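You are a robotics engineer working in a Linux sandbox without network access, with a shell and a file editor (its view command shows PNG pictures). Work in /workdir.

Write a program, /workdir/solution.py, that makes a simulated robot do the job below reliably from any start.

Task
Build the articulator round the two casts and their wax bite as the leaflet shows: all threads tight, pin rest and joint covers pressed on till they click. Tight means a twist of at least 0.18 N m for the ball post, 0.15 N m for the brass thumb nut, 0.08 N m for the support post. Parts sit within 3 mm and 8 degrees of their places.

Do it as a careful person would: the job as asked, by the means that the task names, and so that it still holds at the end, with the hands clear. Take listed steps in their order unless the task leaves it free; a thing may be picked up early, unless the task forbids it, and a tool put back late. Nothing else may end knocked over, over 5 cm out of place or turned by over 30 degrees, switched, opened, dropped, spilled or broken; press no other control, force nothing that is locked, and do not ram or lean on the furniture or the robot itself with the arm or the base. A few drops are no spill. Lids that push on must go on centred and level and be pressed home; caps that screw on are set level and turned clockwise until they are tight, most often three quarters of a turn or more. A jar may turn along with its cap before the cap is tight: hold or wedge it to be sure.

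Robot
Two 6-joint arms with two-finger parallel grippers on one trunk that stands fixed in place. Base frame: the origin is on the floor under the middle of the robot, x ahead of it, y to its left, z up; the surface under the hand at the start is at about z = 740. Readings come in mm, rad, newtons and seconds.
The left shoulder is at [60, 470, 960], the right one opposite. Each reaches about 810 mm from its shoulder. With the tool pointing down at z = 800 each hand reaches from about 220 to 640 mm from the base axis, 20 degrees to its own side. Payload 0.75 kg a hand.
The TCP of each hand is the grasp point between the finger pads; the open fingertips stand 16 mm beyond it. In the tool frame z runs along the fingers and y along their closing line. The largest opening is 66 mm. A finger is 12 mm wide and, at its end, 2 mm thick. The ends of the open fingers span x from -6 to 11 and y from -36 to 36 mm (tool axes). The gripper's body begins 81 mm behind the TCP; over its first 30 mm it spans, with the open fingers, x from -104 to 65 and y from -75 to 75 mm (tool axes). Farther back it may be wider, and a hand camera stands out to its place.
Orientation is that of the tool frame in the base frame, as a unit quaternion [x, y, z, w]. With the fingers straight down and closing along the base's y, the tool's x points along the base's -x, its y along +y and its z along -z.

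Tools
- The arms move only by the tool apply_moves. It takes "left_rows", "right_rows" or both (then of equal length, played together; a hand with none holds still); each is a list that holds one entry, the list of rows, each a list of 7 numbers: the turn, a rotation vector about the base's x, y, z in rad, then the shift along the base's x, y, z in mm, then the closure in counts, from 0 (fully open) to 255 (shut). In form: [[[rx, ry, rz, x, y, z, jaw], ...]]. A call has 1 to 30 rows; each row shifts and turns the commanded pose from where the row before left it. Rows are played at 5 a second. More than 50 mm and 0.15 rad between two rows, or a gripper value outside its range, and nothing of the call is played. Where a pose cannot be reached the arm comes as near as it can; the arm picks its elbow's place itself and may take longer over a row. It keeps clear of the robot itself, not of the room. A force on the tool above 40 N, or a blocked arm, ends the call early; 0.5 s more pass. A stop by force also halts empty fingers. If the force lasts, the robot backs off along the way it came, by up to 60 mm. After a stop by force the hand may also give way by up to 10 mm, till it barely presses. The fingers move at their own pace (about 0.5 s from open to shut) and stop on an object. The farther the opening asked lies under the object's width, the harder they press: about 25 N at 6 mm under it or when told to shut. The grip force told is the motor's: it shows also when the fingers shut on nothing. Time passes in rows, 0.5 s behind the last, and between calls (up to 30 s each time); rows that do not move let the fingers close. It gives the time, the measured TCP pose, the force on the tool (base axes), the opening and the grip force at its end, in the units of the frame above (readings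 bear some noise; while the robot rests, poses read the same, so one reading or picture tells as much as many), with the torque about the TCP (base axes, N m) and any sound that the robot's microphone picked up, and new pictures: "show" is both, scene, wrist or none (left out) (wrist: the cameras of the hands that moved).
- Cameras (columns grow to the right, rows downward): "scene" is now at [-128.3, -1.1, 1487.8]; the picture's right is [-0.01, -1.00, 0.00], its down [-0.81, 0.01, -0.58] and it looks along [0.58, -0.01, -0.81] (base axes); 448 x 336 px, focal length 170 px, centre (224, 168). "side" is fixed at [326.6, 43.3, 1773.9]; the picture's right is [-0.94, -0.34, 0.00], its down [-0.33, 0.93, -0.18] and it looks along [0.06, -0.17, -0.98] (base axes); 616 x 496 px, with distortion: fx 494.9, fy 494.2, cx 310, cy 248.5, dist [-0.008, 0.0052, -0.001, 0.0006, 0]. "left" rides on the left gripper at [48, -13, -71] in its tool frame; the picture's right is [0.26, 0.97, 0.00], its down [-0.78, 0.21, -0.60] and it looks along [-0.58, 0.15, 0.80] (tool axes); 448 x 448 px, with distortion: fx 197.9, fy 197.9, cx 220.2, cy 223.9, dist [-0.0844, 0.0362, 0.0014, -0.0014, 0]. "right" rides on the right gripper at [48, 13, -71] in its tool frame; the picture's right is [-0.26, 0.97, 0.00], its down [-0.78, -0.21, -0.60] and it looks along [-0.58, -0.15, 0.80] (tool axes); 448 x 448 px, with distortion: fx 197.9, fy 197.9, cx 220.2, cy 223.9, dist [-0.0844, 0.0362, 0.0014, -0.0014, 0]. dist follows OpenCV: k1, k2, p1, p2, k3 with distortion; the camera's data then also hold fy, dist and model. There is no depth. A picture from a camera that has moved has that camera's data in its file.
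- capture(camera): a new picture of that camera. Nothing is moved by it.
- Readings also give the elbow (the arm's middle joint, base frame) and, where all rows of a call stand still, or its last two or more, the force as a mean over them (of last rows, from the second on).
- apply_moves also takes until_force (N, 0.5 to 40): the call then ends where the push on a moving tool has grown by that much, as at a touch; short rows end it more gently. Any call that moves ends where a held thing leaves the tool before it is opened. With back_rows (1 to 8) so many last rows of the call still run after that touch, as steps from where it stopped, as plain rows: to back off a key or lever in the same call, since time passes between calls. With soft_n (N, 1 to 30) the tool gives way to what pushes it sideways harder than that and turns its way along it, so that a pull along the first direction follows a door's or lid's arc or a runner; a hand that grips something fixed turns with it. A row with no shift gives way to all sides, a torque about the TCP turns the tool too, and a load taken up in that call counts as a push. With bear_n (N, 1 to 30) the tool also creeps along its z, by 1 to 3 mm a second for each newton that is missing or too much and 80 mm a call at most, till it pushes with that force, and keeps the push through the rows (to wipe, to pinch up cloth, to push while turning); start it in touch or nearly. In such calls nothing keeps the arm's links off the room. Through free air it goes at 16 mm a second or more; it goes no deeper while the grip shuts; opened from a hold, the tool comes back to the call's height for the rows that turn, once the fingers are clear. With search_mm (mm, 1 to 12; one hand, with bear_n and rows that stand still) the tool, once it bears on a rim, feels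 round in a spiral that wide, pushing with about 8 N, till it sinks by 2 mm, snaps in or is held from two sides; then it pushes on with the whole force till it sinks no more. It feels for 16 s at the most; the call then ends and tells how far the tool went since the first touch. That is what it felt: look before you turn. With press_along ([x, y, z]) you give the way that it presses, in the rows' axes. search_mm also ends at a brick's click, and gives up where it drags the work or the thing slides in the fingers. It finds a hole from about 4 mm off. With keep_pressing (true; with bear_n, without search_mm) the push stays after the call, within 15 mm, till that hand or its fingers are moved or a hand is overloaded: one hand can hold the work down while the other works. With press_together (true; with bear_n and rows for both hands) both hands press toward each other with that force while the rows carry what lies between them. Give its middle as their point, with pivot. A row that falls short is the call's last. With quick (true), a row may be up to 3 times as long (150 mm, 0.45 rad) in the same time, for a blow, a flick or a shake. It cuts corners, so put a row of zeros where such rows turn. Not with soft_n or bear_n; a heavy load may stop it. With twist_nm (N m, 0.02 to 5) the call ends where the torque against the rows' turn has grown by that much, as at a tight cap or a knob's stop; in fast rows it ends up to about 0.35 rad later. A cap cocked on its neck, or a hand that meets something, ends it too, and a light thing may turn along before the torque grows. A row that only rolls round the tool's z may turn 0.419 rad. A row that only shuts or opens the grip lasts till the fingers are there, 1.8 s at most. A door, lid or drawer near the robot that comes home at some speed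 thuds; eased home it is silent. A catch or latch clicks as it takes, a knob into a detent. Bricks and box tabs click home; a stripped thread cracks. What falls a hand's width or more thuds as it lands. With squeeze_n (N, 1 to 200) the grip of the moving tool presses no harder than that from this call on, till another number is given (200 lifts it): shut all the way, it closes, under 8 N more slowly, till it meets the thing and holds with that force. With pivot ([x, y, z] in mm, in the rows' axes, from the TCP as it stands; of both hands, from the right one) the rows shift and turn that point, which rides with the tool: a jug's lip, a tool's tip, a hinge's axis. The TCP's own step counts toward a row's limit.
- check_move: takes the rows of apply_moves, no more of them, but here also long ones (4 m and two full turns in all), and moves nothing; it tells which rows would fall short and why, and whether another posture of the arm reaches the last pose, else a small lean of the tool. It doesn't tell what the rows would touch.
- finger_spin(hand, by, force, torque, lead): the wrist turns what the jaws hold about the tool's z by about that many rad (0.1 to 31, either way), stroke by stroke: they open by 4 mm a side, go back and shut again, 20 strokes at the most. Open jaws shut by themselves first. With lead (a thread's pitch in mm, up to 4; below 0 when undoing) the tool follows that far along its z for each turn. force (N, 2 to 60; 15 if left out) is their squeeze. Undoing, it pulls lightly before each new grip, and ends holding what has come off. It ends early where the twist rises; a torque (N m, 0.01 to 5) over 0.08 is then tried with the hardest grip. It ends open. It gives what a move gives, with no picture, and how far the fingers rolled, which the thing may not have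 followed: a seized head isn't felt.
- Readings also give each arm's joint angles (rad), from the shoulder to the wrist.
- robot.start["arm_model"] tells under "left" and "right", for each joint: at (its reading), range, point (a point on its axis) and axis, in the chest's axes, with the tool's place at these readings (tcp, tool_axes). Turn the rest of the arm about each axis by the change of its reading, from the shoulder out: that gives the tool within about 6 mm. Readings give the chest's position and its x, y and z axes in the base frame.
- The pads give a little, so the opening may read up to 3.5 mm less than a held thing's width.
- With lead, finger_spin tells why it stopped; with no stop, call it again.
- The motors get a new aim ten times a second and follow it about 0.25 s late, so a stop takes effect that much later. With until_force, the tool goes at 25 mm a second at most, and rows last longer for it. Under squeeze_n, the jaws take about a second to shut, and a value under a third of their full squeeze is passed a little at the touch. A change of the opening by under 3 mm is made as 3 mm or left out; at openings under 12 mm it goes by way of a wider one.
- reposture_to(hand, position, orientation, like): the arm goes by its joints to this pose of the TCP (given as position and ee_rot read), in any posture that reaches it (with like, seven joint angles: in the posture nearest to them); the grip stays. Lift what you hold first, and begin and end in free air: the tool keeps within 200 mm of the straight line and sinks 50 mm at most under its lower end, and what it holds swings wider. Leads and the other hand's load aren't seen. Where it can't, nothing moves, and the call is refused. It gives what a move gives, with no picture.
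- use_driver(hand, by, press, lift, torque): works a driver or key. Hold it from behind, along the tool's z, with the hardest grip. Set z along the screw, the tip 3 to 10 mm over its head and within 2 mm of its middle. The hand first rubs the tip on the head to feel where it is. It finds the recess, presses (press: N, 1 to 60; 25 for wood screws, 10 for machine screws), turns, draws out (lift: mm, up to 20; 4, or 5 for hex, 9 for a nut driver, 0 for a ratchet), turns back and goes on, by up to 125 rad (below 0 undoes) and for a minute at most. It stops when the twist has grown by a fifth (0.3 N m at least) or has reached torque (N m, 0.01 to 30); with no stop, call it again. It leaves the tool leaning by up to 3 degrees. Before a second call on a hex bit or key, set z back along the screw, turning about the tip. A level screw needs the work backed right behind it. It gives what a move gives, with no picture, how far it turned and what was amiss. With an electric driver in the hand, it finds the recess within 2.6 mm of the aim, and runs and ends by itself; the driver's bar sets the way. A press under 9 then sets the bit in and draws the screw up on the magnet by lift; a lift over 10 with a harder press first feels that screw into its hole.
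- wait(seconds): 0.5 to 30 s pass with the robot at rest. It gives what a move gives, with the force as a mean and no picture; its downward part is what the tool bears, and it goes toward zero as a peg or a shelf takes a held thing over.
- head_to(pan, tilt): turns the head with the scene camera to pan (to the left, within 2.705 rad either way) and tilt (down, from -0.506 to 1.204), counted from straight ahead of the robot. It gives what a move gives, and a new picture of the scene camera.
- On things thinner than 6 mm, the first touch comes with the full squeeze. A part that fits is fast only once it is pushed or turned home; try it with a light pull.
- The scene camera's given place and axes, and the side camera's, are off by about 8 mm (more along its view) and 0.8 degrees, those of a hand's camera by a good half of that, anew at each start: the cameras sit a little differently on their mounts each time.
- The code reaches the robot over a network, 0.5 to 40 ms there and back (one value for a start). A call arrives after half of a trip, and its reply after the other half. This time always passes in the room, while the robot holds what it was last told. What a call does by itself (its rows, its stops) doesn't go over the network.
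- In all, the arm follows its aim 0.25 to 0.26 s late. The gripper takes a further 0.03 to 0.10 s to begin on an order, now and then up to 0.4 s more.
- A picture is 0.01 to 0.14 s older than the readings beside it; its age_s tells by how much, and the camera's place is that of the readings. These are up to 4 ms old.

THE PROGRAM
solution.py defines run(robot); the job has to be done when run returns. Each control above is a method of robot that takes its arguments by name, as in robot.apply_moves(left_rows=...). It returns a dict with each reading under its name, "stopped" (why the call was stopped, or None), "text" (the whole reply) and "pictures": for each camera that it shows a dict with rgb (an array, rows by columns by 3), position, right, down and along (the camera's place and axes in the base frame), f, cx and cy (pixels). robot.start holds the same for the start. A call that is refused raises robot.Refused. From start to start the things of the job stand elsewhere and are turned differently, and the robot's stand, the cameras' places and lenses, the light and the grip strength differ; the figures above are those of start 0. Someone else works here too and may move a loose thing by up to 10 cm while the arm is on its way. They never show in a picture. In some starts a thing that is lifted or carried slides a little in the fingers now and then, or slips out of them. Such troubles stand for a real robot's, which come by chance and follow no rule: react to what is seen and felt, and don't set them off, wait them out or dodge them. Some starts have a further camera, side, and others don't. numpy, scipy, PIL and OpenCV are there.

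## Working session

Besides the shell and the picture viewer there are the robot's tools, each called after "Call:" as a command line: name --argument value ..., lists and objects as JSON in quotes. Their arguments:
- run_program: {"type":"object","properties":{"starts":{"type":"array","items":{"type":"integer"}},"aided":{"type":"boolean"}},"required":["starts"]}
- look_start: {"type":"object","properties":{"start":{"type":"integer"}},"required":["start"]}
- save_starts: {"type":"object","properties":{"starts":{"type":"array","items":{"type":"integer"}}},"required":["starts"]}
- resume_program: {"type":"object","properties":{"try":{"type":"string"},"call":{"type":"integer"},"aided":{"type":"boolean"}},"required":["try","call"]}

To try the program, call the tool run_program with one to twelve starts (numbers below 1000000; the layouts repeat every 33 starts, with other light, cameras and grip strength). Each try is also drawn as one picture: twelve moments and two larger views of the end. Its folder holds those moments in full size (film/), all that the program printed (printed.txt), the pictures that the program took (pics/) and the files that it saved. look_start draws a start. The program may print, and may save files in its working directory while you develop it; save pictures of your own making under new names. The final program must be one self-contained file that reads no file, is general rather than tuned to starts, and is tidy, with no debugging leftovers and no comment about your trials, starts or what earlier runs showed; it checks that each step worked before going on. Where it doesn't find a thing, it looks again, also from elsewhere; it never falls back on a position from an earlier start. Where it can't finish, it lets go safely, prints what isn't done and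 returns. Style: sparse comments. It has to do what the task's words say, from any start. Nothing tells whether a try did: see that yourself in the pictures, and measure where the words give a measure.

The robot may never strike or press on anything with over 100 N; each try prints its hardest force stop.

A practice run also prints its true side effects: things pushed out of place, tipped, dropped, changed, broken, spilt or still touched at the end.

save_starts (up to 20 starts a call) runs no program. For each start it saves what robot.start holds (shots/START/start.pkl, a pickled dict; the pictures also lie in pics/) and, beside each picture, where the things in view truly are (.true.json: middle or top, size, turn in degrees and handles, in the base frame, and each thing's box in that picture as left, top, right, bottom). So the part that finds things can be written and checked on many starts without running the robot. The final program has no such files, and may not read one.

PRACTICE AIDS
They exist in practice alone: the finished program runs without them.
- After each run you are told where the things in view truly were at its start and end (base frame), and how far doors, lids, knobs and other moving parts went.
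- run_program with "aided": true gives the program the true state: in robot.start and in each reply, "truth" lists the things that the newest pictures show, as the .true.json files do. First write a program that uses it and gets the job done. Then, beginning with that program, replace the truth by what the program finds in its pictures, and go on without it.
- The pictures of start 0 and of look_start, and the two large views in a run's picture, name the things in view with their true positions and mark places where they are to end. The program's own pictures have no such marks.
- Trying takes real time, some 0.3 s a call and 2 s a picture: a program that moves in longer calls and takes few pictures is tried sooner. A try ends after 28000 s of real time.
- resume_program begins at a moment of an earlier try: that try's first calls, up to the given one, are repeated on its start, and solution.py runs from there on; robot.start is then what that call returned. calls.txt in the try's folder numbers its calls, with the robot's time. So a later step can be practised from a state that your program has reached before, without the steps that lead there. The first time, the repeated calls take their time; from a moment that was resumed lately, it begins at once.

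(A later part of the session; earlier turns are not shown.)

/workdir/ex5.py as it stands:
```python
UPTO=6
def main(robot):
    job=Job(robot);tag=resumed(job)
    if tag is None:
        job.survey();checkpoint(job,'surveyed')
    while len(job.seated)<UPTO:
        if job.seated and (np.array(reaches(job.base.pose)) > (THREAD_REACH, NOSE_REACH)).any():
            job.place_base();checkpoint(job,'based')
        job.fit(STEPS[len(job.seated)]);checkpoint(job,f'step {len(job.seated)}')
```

```bash
cd /workdir; cat mk.sh d.sh; wc -l src/*.py devtail.py ex5.py; cat src/a_geometry.py src/b_solids.py src/c_parts.py
```

```text
cat src/[a-z]_*.py devtail.py $1 > solution.py && python -c "import runpy;runpy.run_path('solution.py')['run']"
#!/bin/sh
# d.sh RUN_start [grep]
sed -e 's/  */ /g; s/\[ /[/g; s/ \]/]/g; s/\. / /g; s/\.\]/]/g' runs/$1*/dev.txt | grep -v '^ *File\|^ *\^' | cut -c1-${W:-230}
  115 src/a_geometry.py
   91 src/b_solids.py
   97 src/c_parts.py
  263 src/d_picture.py
  132 src/e_arm.py
  284 src/f_belief.py
  174 src/g_finder.py
  113 src/h_planner.py
  153 src/i_rig.py
  157 src/j_handling.py
  229 src/k_job.py
   69 devtail.py
    9 ex5.py
 1886 total
"""Builds the dental articulator with two soft arms, guided by edge models fitted to the wrist pictures.

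Lengths are in mm, angles in rad, poses are 4 x 4 matrices. A part's frame has its origin under
its middle, z up and y toward the articulator's back.
"""
from collections import namedtuple
from functools import cached_property
from itertools import product
from operator import itemgetter

import cv2
import numpy as np
from scipy.ndimage import map_coordinates
from scipy.spatial import cKDTree
from scipy.spatial.transform import Rotation

DEG = np.pi / 180
X, Y, Z = np.eye(3)


def rot(vector):
    return cv2.Rodrigues(np.asarray(vector, float))[0]


def rotvec(R):
    return Rotation.from_matrix(R).as_rotvec()


def pose(R=None, p=None):
    T = np.eye(4)
    if R is not None:
        T[:3, :3] = R
    if p is not None:
        T[:3, 3] = p
    return T


def shift(x=0.0, y=0.0, z=0.0):
    return pose(p=(x, y, z))


def turn(axis, angle):
    return pose(rot(axis * angle))


def inv(T):
    return pose(T[:3, :3].T, -T[:3, :3].T @ T[:3, 3])


def carry(T, points):
    return np.asarray(points, float) @ T[:3, :3].T + T[:3, 3]


def between(A, B):
    """Shift and turn, in the outer axes, that take pose A to pose B."""
    return np.r_[B[:3, 3] - A[:3, 3], rotvec(B[:3, :3] @ A[:3, :3].T)]


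def moved(T, step):
    return pose(rot(step[3:]) @ T[:3, :3], T[:3, 3] + step[:3])


def yaw_of(T):
    return np.arctan2(T[1, 0] - T[0, 1], T[0, 0] + T[1, 1])


def tilt_of(T):
    return np.arccos(np.clip(abs(T[2, 2]), 0, 1))


def wrap(angle, period=2 * np.pi):
    return (angle + period / 2) % period - period / 2


def unit(v):
    return v / (np.linalg.norm(v, axis=-1, keepdims=True) + 1e-12)


def skew(v):
    return np.array([[0, -v[2], v[1]], [v[2], 0, -v[0]], [-v[1], v[0], 0]])


# ---------------------------------------------------------------- arm kinematics

SHOULDER = {'left': np.array([60., 470, 960]), 'right': np.array([60., -470, 960])}
UPPER_LINK, FOREARM, HAND = np.array([59.55, 0, 300]), 300.0, 199.8
JOINT_MIN = np.array([-2.0, -1.6, 0.66, -2.0, 0.25, -2.8])
JOINT_MAX = np.array([2.0, 1.17, 2.9, 2.0, 2.1, 2.8])


def chain(side, q):
    """Tool pose at joint angles q, and its Jacobian."""
    R, p, points, axes = np.eye(3), SHOULDER[side], [], []
    links = (0 * X, UPPER_LINK, FOREARM * X, 0 * X, 0 * X, HAND * X)
    for axis, angle, link in zip((Z, Y, Y, X, Y, X), q - [0, 0, np.pi / 2, 0, 0, 0], links):
        points.append(p)
        axes.append(R @ axis)
        R = R @ rot(axis * angle)
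        p = p + R @ link
    axes = np.array(axes)
    return pose(R @ rot(Y * np.pi / 2), p), np.vstack([np.cross(axes, p - np.array(points)).T, axes.T])


def joints_for(side, T):
    """Elbow-up joint angles for tool pose T, or None where the arm is too short."""
    w = T[:3, 3] - T[:3, 2] * HAND - SHOULDER[side]
    upper, crank = np.linalg.norm(UPPER_LINK), np.arctan2(UPPER_LINK[0], UPPER_LINK[2])
    cos = (w @ w - upper ** 2 - FOREARM ** 2) / (2 * upper * FOREARM)
    if abs(cos) > 1:
        return None
    bend, pan = np.arccos(cos), np.arctan2(w[1], w[0])
    lift = np.arctan2(np.hypot(*w[:2]), w[2]) - np.arctan2(FOREARM * np.sin(bend), upper + FOREARM * cos)
    M = (rot(Z * pan) @ rot(Y * (lift + bend - np.pi / 2))).T @ T[:3, :3] @ rot(-Y * np.pi / 2)
    return np.array([pan, lift - crank, bend + crank, np.arctan2(M[1, 0], -M[2, 0]),
                     np.arccos(np.clip(M[0, 0], -1, 1)), np.arctan2(M[0, 1], M[0, 2])])


# ---------------------------------------------------------------- part models

class Solid:
    """Convex solid between two level outlines with matching, counter-clockwise corners."""

    def __init__(self, colour, low, z0, z1, high=None, edges='tsb'):
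        low = np.asarray(low, float)
        high = low if high is None else np.asarray(high, float)
        n = len(low)
        a, b = np.c_[low, np.full(n, z0)], np.c_[high, np.full(n, z1)]
        a2, b2 = np.roll(a, -1, 0), np.roll(b, -1, 0)
        side = unit(np.cross(a2 - a + b2 - b, b - a + b2 - a2))
        before, up = np.roll(side, 1, 0), np.tile(Z, (n, 1))
        self.colour = colour
        self.corners = np.vstack([a, b])
        self.normals = np.vstack([side, Z, -Z])
        self.offsets = (self.corners @ self.normals.T).max(0)
        self.centre = (self.corners.min(0) + self.corners.max(0)) / 2
        self.radius = np.linalg.norm(self.corners - self.centre, axis=1).max()
        groups = {'t': (b, b2, side, up), 's': (a, b, side, before), 'b': (a, a2, side, -up)}
        self.edges = np.concatenate([np.zeros((0, 4, 3))] + [np.stack(groups[k], 1) for k in edges])


class Shape:
    def __init__(self, *pieces, fillet=0.0):
        self.fillet = fillet
        self.solids = [s for piece in pieces for s in (piece if isinstance(piece, list) else [piece])]
        self.edges = np.concatenate([s.edges for s in self.solids])
        self.corners = np.vstack([s.corners for s in self.solids])
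        self.low, self.high = self.corners.min(0), self.corners.max(0)
        self.height = self.high[2]

    def distance(self, points):
        """Roughly the least distance of any of the points from the shape."""
        return min((points @ s.normals.T - s.offsets).max(1).min(initial=np.inf) for s in self.solids)

    @cached_property
    def cloud(self):
        """Points all over the sides and tops."""
        points = []
        for solid in self.solids:
            low, high = np.split(solid.corners, 2)
            rings = [low + (high - low) * t for t in np.linspace(0, 1, int((high - low)[0, 2] / 6) + 2)]
            rings += [high + (high.mean(0) - high) * t for t in (0.25, 0.5, 0.75)]
            for ring in rings:
                for a, b in zip(ring, np.roll(ring, -1, 0)):
                    points.append(np.linspace(a, b, int(np.linalg.norm(b - a) / 4) + 1, endpoint=False))
        points = np.vstack(points)
        return points[np.unique(np.rint(points / 3.5), axis=0, return_index=True)[1]]


def circle(r, x=0.0, y=0.0, n=None):
    n = n or (20 if r < 7 else 32 if r < 18 else 48)
    a = np.arange(n) * 2 * np.pi / n
    return np.c_[np.cos(a), np.sin(a)] * r * (1 + 3.3 / n ** 2) + (x, y)


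def rectangle(w, d, x=0.0, y=0.0):
    return np.array([(1, -1), (1, 1), (-1, 1), (-1, -1)]) * (w / 2, d / 2) + (x, y)


def mirrored(half):
    half = np.asarray(half, float)
    return np.vstack([half, (half * (-1, 1))[half[:, 0] > 1e-6][::-1]])


def turned(colour, profile, x=0.0, y=0.0, edges='tsb'):
    """Solids of revolution for a profile of (radius, z) points."""
    n = len(circle(max(r for r, _ in profile)))
    return [Solid(colour, circle(r0, x, y, n), z0, z1, circle(r1, x, y, n), edges)
            for (r0, z0), (r1, z1) in zip(profile, profile[1:]) if z1 > z0]


def hole(r, z, x=0.0, y=0.0):
    return Solid('hole', circle(r, x, y), z - 0.1, z + 0.05, edges='t')


def key(colour, z, w=24.2, d=10.4, rise=3.0, top=5.0, bevel=1.0):
    return [Solid(colour, rectangle(w, d), z, z + rise),
            Solid(colour, rectangle(w, d), z + rise, z + top, rectangle(w - 2 * bevel, d - 2 * bevel))]


def arch(colour, inner, outer, z0, z1, back=20.5, edges='tsb', a=22.9, b=38.6, end=1.56):
    """A band along the dental arch, between two offsets from its middle line."""
    t = np.linspace(-end, end, 19)
    middle = np.c_[a * np.sin(t), back + b * np.cos(end) - b * np.cos(t)]
    out = unit(np.c_[b * np.sin(t), -a * np.cos(t)])
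    near, far = middle + inner * out, middle + outer * out
    return [Solid(colour, [near[i], far[i], far[i + 1], near[i + 1]], z0, z1, edges=edges) for i in range(18)]


# Log colour relative to the bench top, and its spread.
PALETTE = {
    'table': ((-0.05, 0, 0), (0.25, 0.025, 0.03)),
    'blue': ((-0.9, -0.53, 0.55), (0.3, 0.1, 0.08)),
    'sky': ((-0.15, -0.27, 0.21), (0.25, 0.05, 0.04)),
    'green': ((-0.5, -0.77, -0.33), (0.3, 0.14, 0.08)),
    'red': ((-0.6, 0.96, 0.04), (0.3, 0.13, 0.07)),
    'orange': ((-0.4, 0.48, -0.47), (0.3, 0.07, 0.12)),
    'pink': ((-0.35, 0.52, 0.29), (0.3, 0.1, 0.06)),
    'yellow': ((-0.35, 0.07, -0.44), (0.3, 0.04, 0.08)),
    'brass': ((-0.65, 0.23, -0.82), (0.4, 0.08, 0.2)),
    'white': ((0.15, -0.05, 0.1), (0.22, 0.02, 0.02)),
    'black': ((-1.3, -0.04, 0.11), (0.3, 0.06, 0.07)),
    'hole': ((-1.7, -0.15, 0.2), (0.4, 0.25, 0.3)),
    'gap': ((-1.2, -0.15, 0.2), (0.5, 0.3, 0.3)),
    'steel': ((-0.25, -0.04, 0.09), (0.4, 0.06, 0.08)),
    'mirror': ((-0.3, -0.02, 0.1), (0.5, 0.2, 0.15)),
    'hand': ((-1.5, -0.04, 0.1), (0.4, 0.06, 0.08)),
}
COLOUR_INDEX = {name: i for i, name in enumerate(PALETTE)}
COLOURS, COLOUR_SPREADS = np.array(list(PALETTE.values())).transpose(1, 0, 2)


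def finger(sign):
    """One finger with a small margin, in the tool frame of shut jaws."""
    def section(x0, x1, y0, y1):
        return rectangle(x1 - x0, y1 - y0, (x0 + x1) / 2, sign * (y0 + y1) / 2)

    return Shape(Solid('hand', section(-21, 20, 4.3, 25), -36, 16.7, section(-1.8, 9.3, -0.5, 3), ''),
                 Solid('hand', section(-26.5, 28, 5.5, 36), -48, -36, section(-21, 22, 4.3, 36), ''),
                 Solid('hand', section(-28, 28, 5.5, 37), -81, -48, section(-26.5, 28, 5.5, 36), ''))


FINGERS = {sign: finger(sign) for sign in (-1, 1)}
PALM = Shape(Solid('hand', rectangle(62, 150, -4), -111, -81, edges=''),
             Solid('hand', rectangle(74, 46, -67), -130, -81, edges=''),
             Solid('hand', rectangle(46, 76, 49), -111, -58, edges=''),
             Solid('hand', rectangle(90, 90), -245, -111, edges=''))

DECK, ROD_X, ROD_Y, NOSE_Y = 14.2, 55.3, 65.0, -63.0


def base_shape():
    a = np.linspace(0, 1.4, 6)
    nose = np.c_[8.45 + 14.2 * np.sin(a), -70.8 - 14.2 * np.cos(a)]
    rod = [(3.8, DECK), (3.8, 105), (3, 108)]
    return Shape(Solid('blue', rectangle(144, 31.5, 0, ROD_Y), 3.3, DECK),
                 Solid('blue', mirrored([*nose, (34.2, -12.5), (34.2, 55)]), 3.3, DECK),
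                 Solid('blue', rectangle(20, 140), 0, 3.1, edges=''), key('mirror', DECK),
                 turned('mirror', [(5, DECK), (5, 22.6)], 0, NOSE_Y, 't'),
                 *[turned('steel', rod, x, ROD_Y, 'ts') for x in (-ROD_X, ROD_X)])


def arm_shape():
    rings = [turned('mirror', [(8.7, 9.5), (8.7, 15.2)], x, ROD_Y, 't') + [hole(6.1, 15.2, x, ROD_Y)]
             for x in (-ROD_X, ROD_X)]
    return Shape(Solid('blue', rectangle(140, 27, 0, 64.6), 0, 9.5),
                 Solid('blue', rectangle(27.2, 133, 0, -10.3), 0, 9.5),
                 Solid('gap', rectangle(14, 14), 9.4, 9.55, edges='t'),
                 turned('blue', [(9.8, 9.5), (9.8, 21)], 0, NOSE_Y), hole(4.7, 21, 0, NOSE_Y),
                 turned('mirror', [(3.2, 9.5), (3.2, 19)], 0, ROD_Y, 'ts'), *rings)


def cast_outline():
    a = np.linspace(0, np.pi / 2, 15)
    return mirrored([*np.c_[29.05 * np.sin(a), 8.6 - 33.8 * np.cos(a)], (29, 19.9), (22, 26.8)])


def ball_shape():
    a = np.linspace(-0.9, 1.45, 7)
    return Shape(turned('brass', [(12.7, 0), (12.7, 12.7), (8.9, 12.7), (8.9, 22.7)]),
                 turned('mirror', list(zip(5.6 * np.cos(a), 29.8 + 5.6 * np.sin(a)))))


SHAPES = {
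    'base': base_shape(),
    'rest': Shape(turned('orange', [(17, 0), (17, 16.2)]), fillet=0.75),
    'pillar': Shape(turned('steel', [(10, 0), (10, 70)]), hole(4.4, 70)),
    'bar': Shape(Solid('blue', rectangle(140, 23.8), 0, 12), hole(4.7, 12, -ROD_X), hole(4.7, 12, ROD_X)),
    'ball': ball_shape(),
    'green': Shape(turned('green', [(28, 0), (28, 10)]), key('green', 10)),
    'plaster': Shape(Solid('white', cast_outline(), 0, 17), key('white', 17)),
    'lower': Shape(Solid('yellow', cast_outline(), 0, 11.7), arch('yellow', -4, 4.5, 11.7, 23.5, 22, '')),
    'wax': Shape(arch('pink', -9.4, -7.4, 0, 11), arch('pink', 4.8, 6.8, 0, 11), arch('pink', -8, 6, 4, 7, edges='')),
    'upper': Shape(Solid('sky', cast_outline(), 12.4, 24), key('sky', 24), arch('sky', -4, 4.5, 0, 12.4, 22, '')),
    'red': Shape(turned('red', [(28, 0), (28, 9.7)]), Solid('mirror', rectangle(12, 12), 9.7, 16),
                 Solid('mirror', rectangle(12, 12), 16, 18.5, rectangle(8, 8)),
                 turned('mirror', [(3.9, 18.5), (3.9, 32)])),
    'arm': arm_shape(),
    'support': Shape(turned('steel', [(8.9, 0), (8.9, 22), (4.6, 24), (4.6, 36)]),
                     turned('black', [(5.8, 36), (5.8, 40.3)])),
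    'nut': Shape(turned('brass', [(14.7, 0), (14.7, 13.7)]), hole(4.2, 13.7)),
    'pin': Shape(turned('steel', [(1.5, 0), (3.75, 4), (3.75, 111.8)]), turned('red', [(8, 111.8), (8, 131)])),
    'cover': Shape(turned('black', [(12.8, 0), (12.8, 15.9)])),
}
```

```bash
cd /workdir; cat src/e_arm.py src/i_rig.py
```

```text
# ---------------------------------------------------------------- one arm

NOMINAL_MOUNT = {'left': pose(rot([-0.5438, -0.4187, 1.2641]), [48.3, -12.8, -70.2]),
                 'right': pose(rot([-0.4483, -0.5821, 1.7594]), [48.3, 12.8, -70.2])}
OPEN = 66.0
STIFFNESS = 1000 * np.array([43, 215, 235, 10, 45, 10])


class Trouble(Exception):
    """A step did not work out."""


def downward(yaw=0.0, lean=0.0):
    return rot(Z * yaw) @ rot(Y * (np.pi - lean))


def lever(point):
    """Turns a shift and a turn about a point into the same motion about the origin."""
    M = np.eye(6)
    M[:3, 3:] = skew(point)
    return M


def both_axes(R):
    return np.kron(np.eye(2), R)


def gravity_loads(q):
    fore = q[1] + q[2] - np.pi / 2
    hand = np.cos(fore) * np.cos(q[4]) - np.sin(fore) * np.sin(q[4]) * np.cos(q[3])
    return np.array([0, np.sin(q[1] + 0.2) + 0.6 * np.cos(fore), np.cos(fore) + 0.3 * hand, 0, hand, 0])


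class Arm:
    """Tracks where the tool truly is, and leads each soft joint by its friction lag.

    `error` holds joint offsets, a shift of the stand, a shift of the tool, the joints' flex under
    gravity and a local remainder that fades as the arm moves on.
    """
    OFFSETS, STAND, TOOL, FLEX, LOCAL = slice(0, 6), slice(6, 9), slice(9, 12), slice(12, 15), slice(15, 21)
    SIZE = 21

    def __init__(self, side, reply):
        self.side, self.error, self.slot = side, np.zeros(self.SIZE), None
        self.mount = NOMINAL_MOUNT[side]
        self.command, self.jaw, self.held = None, 0, None
        self.lag = np.array([[-2, 8, -6, -2, -2, -2], [2, 38, 16, 2, 5, 2]]) / 1000
        self.heading = np.zeros(6, int)
        self.read(reply)

    def read(self, reply):
        side = self.side
        self.reading = pose(Rotation.from_quat(reply[side + '_ee_rot']).as_matrix(), reply[side + '_position'])
        told = np.array(reply[side + '_joint angles'])[[0, 1, 3, 4, 5, 6]]
        self.q = told * ([-1, 1, 1, -1, 1, -1] if side == 'left' else 1)
        T, J = chain(side, self.q)
        weight = np.diag([1, 1, 1, 200, 200, 200]) ** 2
        self.q += np.linalg.solve(J.T @ weight @ J + 400 * np.eye(6), J.T @ weight @ between(T, self.reading))
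        self.width, self.force = reply[side + '_gripper_width'], np.array(reply[side + '_ft_force'])

    def joint_error(self, q):
        flex = np.zeros(6)
        flex[[1, 2, 4]] = self.error[self.FLEX]
        return self.error[self.OFFSETS] + flex * (gravity_loads(q) - [0, 1.1, 0.9, 0, 0, 0])

    def pose_at(self, q):
        T = chain(self.side, q + self.joint_error(q))[0]
        return moved(pose(p=self.error[self.STAND]) @ T @ pose(p=self.error[self.TOOL]), self.error[self.LOCAL])

    def joints_at(self, T):
        """Joint readings at which the tool truly has pose T, or None."""
        T = pose(p=-self.error[self.STAND]) @ moved(T, -self.error[self.LOCAL]) @ pose(p=-self.error[self.TOOL])
        q = joints_for(self.side, T)
        return None if q is None else q - self.joint_error(q - self.joint_error(q))

    @property
    def pose(self):
        return self.pose_at(self.q)

    def correct(self, step):
        self.error += step

    def twist(self, size):
        """How the tool moves with each entry of the belief."""
        T, J = chain(self.side, self.q + self.joint_error(self.q))
        flex = (J * (gravity_loads(self.q) - [0, 1.1, 0.9, 0, 0, 0]))[:, [1, 2, 4]]
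        G = np.zeros((6, size))
        G[:, self.slot] = lever(self.pose[:3, 3]) @ np.c_[J, np.eye(6, 3), both_axes(T[:3, :3])[:, :3], flex, np.eye(6)]
        return G

    def prior(self):
        spread = np.diag(np.r_[0.013, 0.007, 0.008, 0.05, 0.04, 0.05, [2.5] * 3, [0.7] * 3, [0.005] * 3, LOCAL_SPREAD])
        spread[self.STAND, self.OFFSETS] = -chain(self.side, self.q)[1][:3] @ spread[self.OFFSETS, self.OFFSETS]
        return spread @ spread.T

    def lead(self, q, heading):
        """The joint aim that brings each joint to q when it arrives from the given side."""
        return q - self.lag[1 * heading, np.arange(6)] * self.lag_scale(q)

    def give(self, q, force):
        """How far the joints yield when the tool presses down with this force."""
        return -force * chain(self.side, q)[1][2] / STIFFNESS

    @staticmethod
    def lag_scale(q):
        return np.r_[1, 0.3 + 0.5 * max(gravity_loads(q)[1], 0.3), 1, 1, 1, 1]

    def rows_for(self, path, jaw):
        """Rows that take the commanded pose through a path of joint readings."""
        rows, last = [], self.q
        for q in path:
            self.heading = np.where(np.abs(q - last) > 0.002, q < last, self.heading)
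            aim, last = self.lead(q, self.heading), np.where(np.abs(q - last) > 0.002, q, last)
            rows += self.rows_to(chain(self.side, aim)[0], jaw)
        return rows

    def rows_to(self, T, jaw):
        step = between(self.command, T)
        n = int(max(np.linalg.norm(step[:3]) / 49, np.linalg.norm(step[3:]) / 0.147)) + 1
        self.command = T
        return [[*map(float, step[3:] / n), *map(float, step[:3] / n), jaw]] * n

    def learn_lag(self, goal):
        miss = np.clip((self.q - goal) / self.lag_scale(goal), -0.02, 0.02)
        self.lag[self.heading, np.arange(6)] += 0.6 * miss
        middle, half = self.lag.mean(0), np.maximum(np.diff(self.lag, axis=0)[0] / 2, 0)
        self.lag = np.array([middle - half, middle + half])


LOCAL_SPREAD = np.r_[0.7, 0.7, 0.7, np.full(3, 0.2 * DEG)]


# ---------------------------------------------------------------- moving and looking

PARKED = {'left': pose(downward(-0.3), [330, 330, 1000]), 'right': pose(downward(), [360, -480, 980])}


def jaw_for(opening):
    return int(np.clip(round(255 * (1 - opening / OPEN)), 0, 255))


def way_length(A, B):
    step = between(A, B)
    return max(np.linalg.norm(step[:3]), 260 * np.linalg.norm(step[3:]))


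def eased(length, pace, last):
    """Shares of a way for rows that speed up to `pace` mm and slow down to `last` mm."""
    done, step, shares = 0, pace / 4, []
    while done < length - 1e-6:
        step = min(pace, 2 * step, max((length - done) / 2, last))
        done = min(done + step, length)
        shares.append(done / length)
    return shares or [1]


class Rig:
    """The robot's calls, with the belief kept up to date."""

    def __init__(self, robot):
        self.robot, self.reply = robot, robot.start
        self.arms = {side: Arm(side, robot.start) for side in SHOULDER}
        self.belief = Belief(list(self.arms.values()))
        self.bench = np.zeros(BENCH_GRID.shape[:2], bool)

    def call(self, name, **arguments):
        self.reply = getattr(self.robot, name)(**arguments)
        for arm in self.arms.values():
            before = arm.q
            arm.read(self.reply)
            self.belief.fade(arm, before)
        return self.reply

    def sync(self, arm):
        """Makes the commanded pose known again, where a stop or a feeling move has shifted it."""
        if arm.command is None:
            T = chain(arm.side, (arm.lead(arm.q, 0) + arm.lead(arm.q, 1)) / 2)[0]
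            self.call('reposture_to', hand=arm.side, position=T[:3, 3].tolist(),
                      orientation=Rotation.from_matrix(T[:3, :3]).as_quat().tolist())
            arm.command = T

    def play(self, arm, rows, picture=False, **options):
        for first in range(0, len(rows), 30):
            show = {'show': 'wrist'} if picture and first + 30 >= len(rows) else {}
            self.call('apply_moves', **{arm.side + '_rows': [rows[first:first + 30]]}, **show, **options)
            if self.reply['stopped']:
                arm.command = None
                if arm.held is not None and 'left the tool' in self.reply['stopped']:
                    self.let_slip(arm)
                return False
        return True

    def let_slip(self, arm):
        """Notes that the held part is gone from the hand and lies somewhere below."""
        body, arm.held = arm.held, None
        self.belief.reset(body, Bench, pose(rot(Z * yaw_of(body.pose)), [*body.pose[:2, 3], TABLE]), spread(5, 0.1, 0.1, 5))
        body.lost = True

    def still(self, arm, count):
        return [[0, 0, 0, 0, 0, 0, arm.jaw]] * count

    def straight(self, arm, A, B, pace, last):
        path = [arm.joints_at(moved(A, between(A, B) * share)) for share in eased(way_length(A, B), pace, last)]
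        if any(q is None for q in path):
            raise Trouble('out of reach')
        return path

    def follow(self, arm, path, look=False, free=True):
        """Runs through joint readings. In free air, what it misses by at the end teaches it the joints' lag."""
        self.sync(arm)
        if not self.play(arm, arm.rows_for(path, arm.jaw) + self.still(arm, 2), look):
            raise Trouble('a move was stopped: ' + self.reply['stopped'])
        if free:
            arm.learn_lag(path[-1])
        return self.look(arm) if look else None

    def go(self, arm, T, pace=15, last=0.5, look=False, free=True):
        return self.follow(arm, self.straight(arm, arm.pose, T, pace, last), look, free)

    def push(self, arm, q, force, rows=5, look=False):
        """Aims the joints so far past q that the tool presses straight down there with about this force."""
        self.sync(arm)
        aim = arm.lead(q + arm.give(q, force), arm.give(q, 1) < 0 if force else arm.heading)
        start, end = arm.command, chain(arm.side, aim)[0]
        steps = [row for share in np.linspace(0, 1, rows + 1)[1:]
                 for row in arm.rows_to(moved(start, between(start, end) * share), arm.jaw)]
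        self.play(arm, steps + self.still(arm, 3), look)

    def look(self, arm):
        if arm.side not in self.reply['pictures']:
            self.reply['pictures'].update(self.robot.capture(camera=arm.side)['pictures'])
        view = View(self.belief, arm, Picture(self.reply['pictures'].pop(arm.side)))
        view.track()
        for body in self.belief.bodies:
            if body.lost and body.fit is not None:
                view.recover(body)
        return view

    def search(self, view):
        finder = Finder(view)
        finder.find_missing()
        self.bench |= finder.bare_bench()

    @staticmethod
    def raised(arm, T, height):
        """The pose at that height, drawn toward the shoulder as far as the reach demands."""
        T = shift(z=max(height - T[2, 3], 0)) @ T
        inward = unit((SHOULDER[arm.side] - T[:3, 3]) * (1, 1, 0))
        while (q := arm.joints_at(T)) is None or q[2] < 0.5:
            T = pose(p=3 * inward) @ T
        return T

    def travel(self, arm, T, look=True, pace=36):
        """Goes up, across and down to a pose, no higher than the parts on the way demand."""
        points = Planner(self.belief, arm.held).points
        start = arm.pose
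        for height in max(start[2, 3], T[2, 3]) + np.arange(0, 201, 20):
            A, B = self.raised(arm, start, height), self.raised(arm, T, height)
            a, b = arm.joints_at(A), arm.joints_at(B)
            length = max(way_length(A, B), 330 * np.abs(b - a).max())
            across = [a + (b - a) * share for share in eased(length, pace, 3)]
            if all(self.room(arm, arm.pose_at(q), points) > np.clip(5 + way / 5, 0, 22) for q in across
                   if (way := np.linalg.norm(q - a) / np.linalg.norm(b - a + 1e-9) * length) < length - 1):
                break
        path = (self.straight(arm, start, A, 30, 8) if way_length(start, A) > 2 else []) + across
        path += self.straight(arm, B, T, 25, 1.5) if way_length(B, T) > 0.5 else [b]
        return self.follow(arm, path, look)

    @staticmethod
    def room(arm, T, points):
        points = points[np.linalg.norm(points - T[:3, 3], axis=1) < 270]
        room = min(hand_clearance(T, OPEN * (1 - arm.jaw / 255) if arm.held is None else arm.width, points),
                   T[2, 3] - TABLE - 20)
        if arm.held is not None:
            shape, where = arm.held.shape, T @ arm.held.local
            local = carry(inv(where), points)
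            room = min(room, np.maximum(shape.low - local, local - shape.high).max(1).min(initial=99),
                       where[2, 3] - TABLE)
        return room

    def set_jaws(self, arm, opening, look=False, **options):
        arm.jaw = jaw_for(opening)
        self.play(arm, self.still(arm, 4), look, **options)
```

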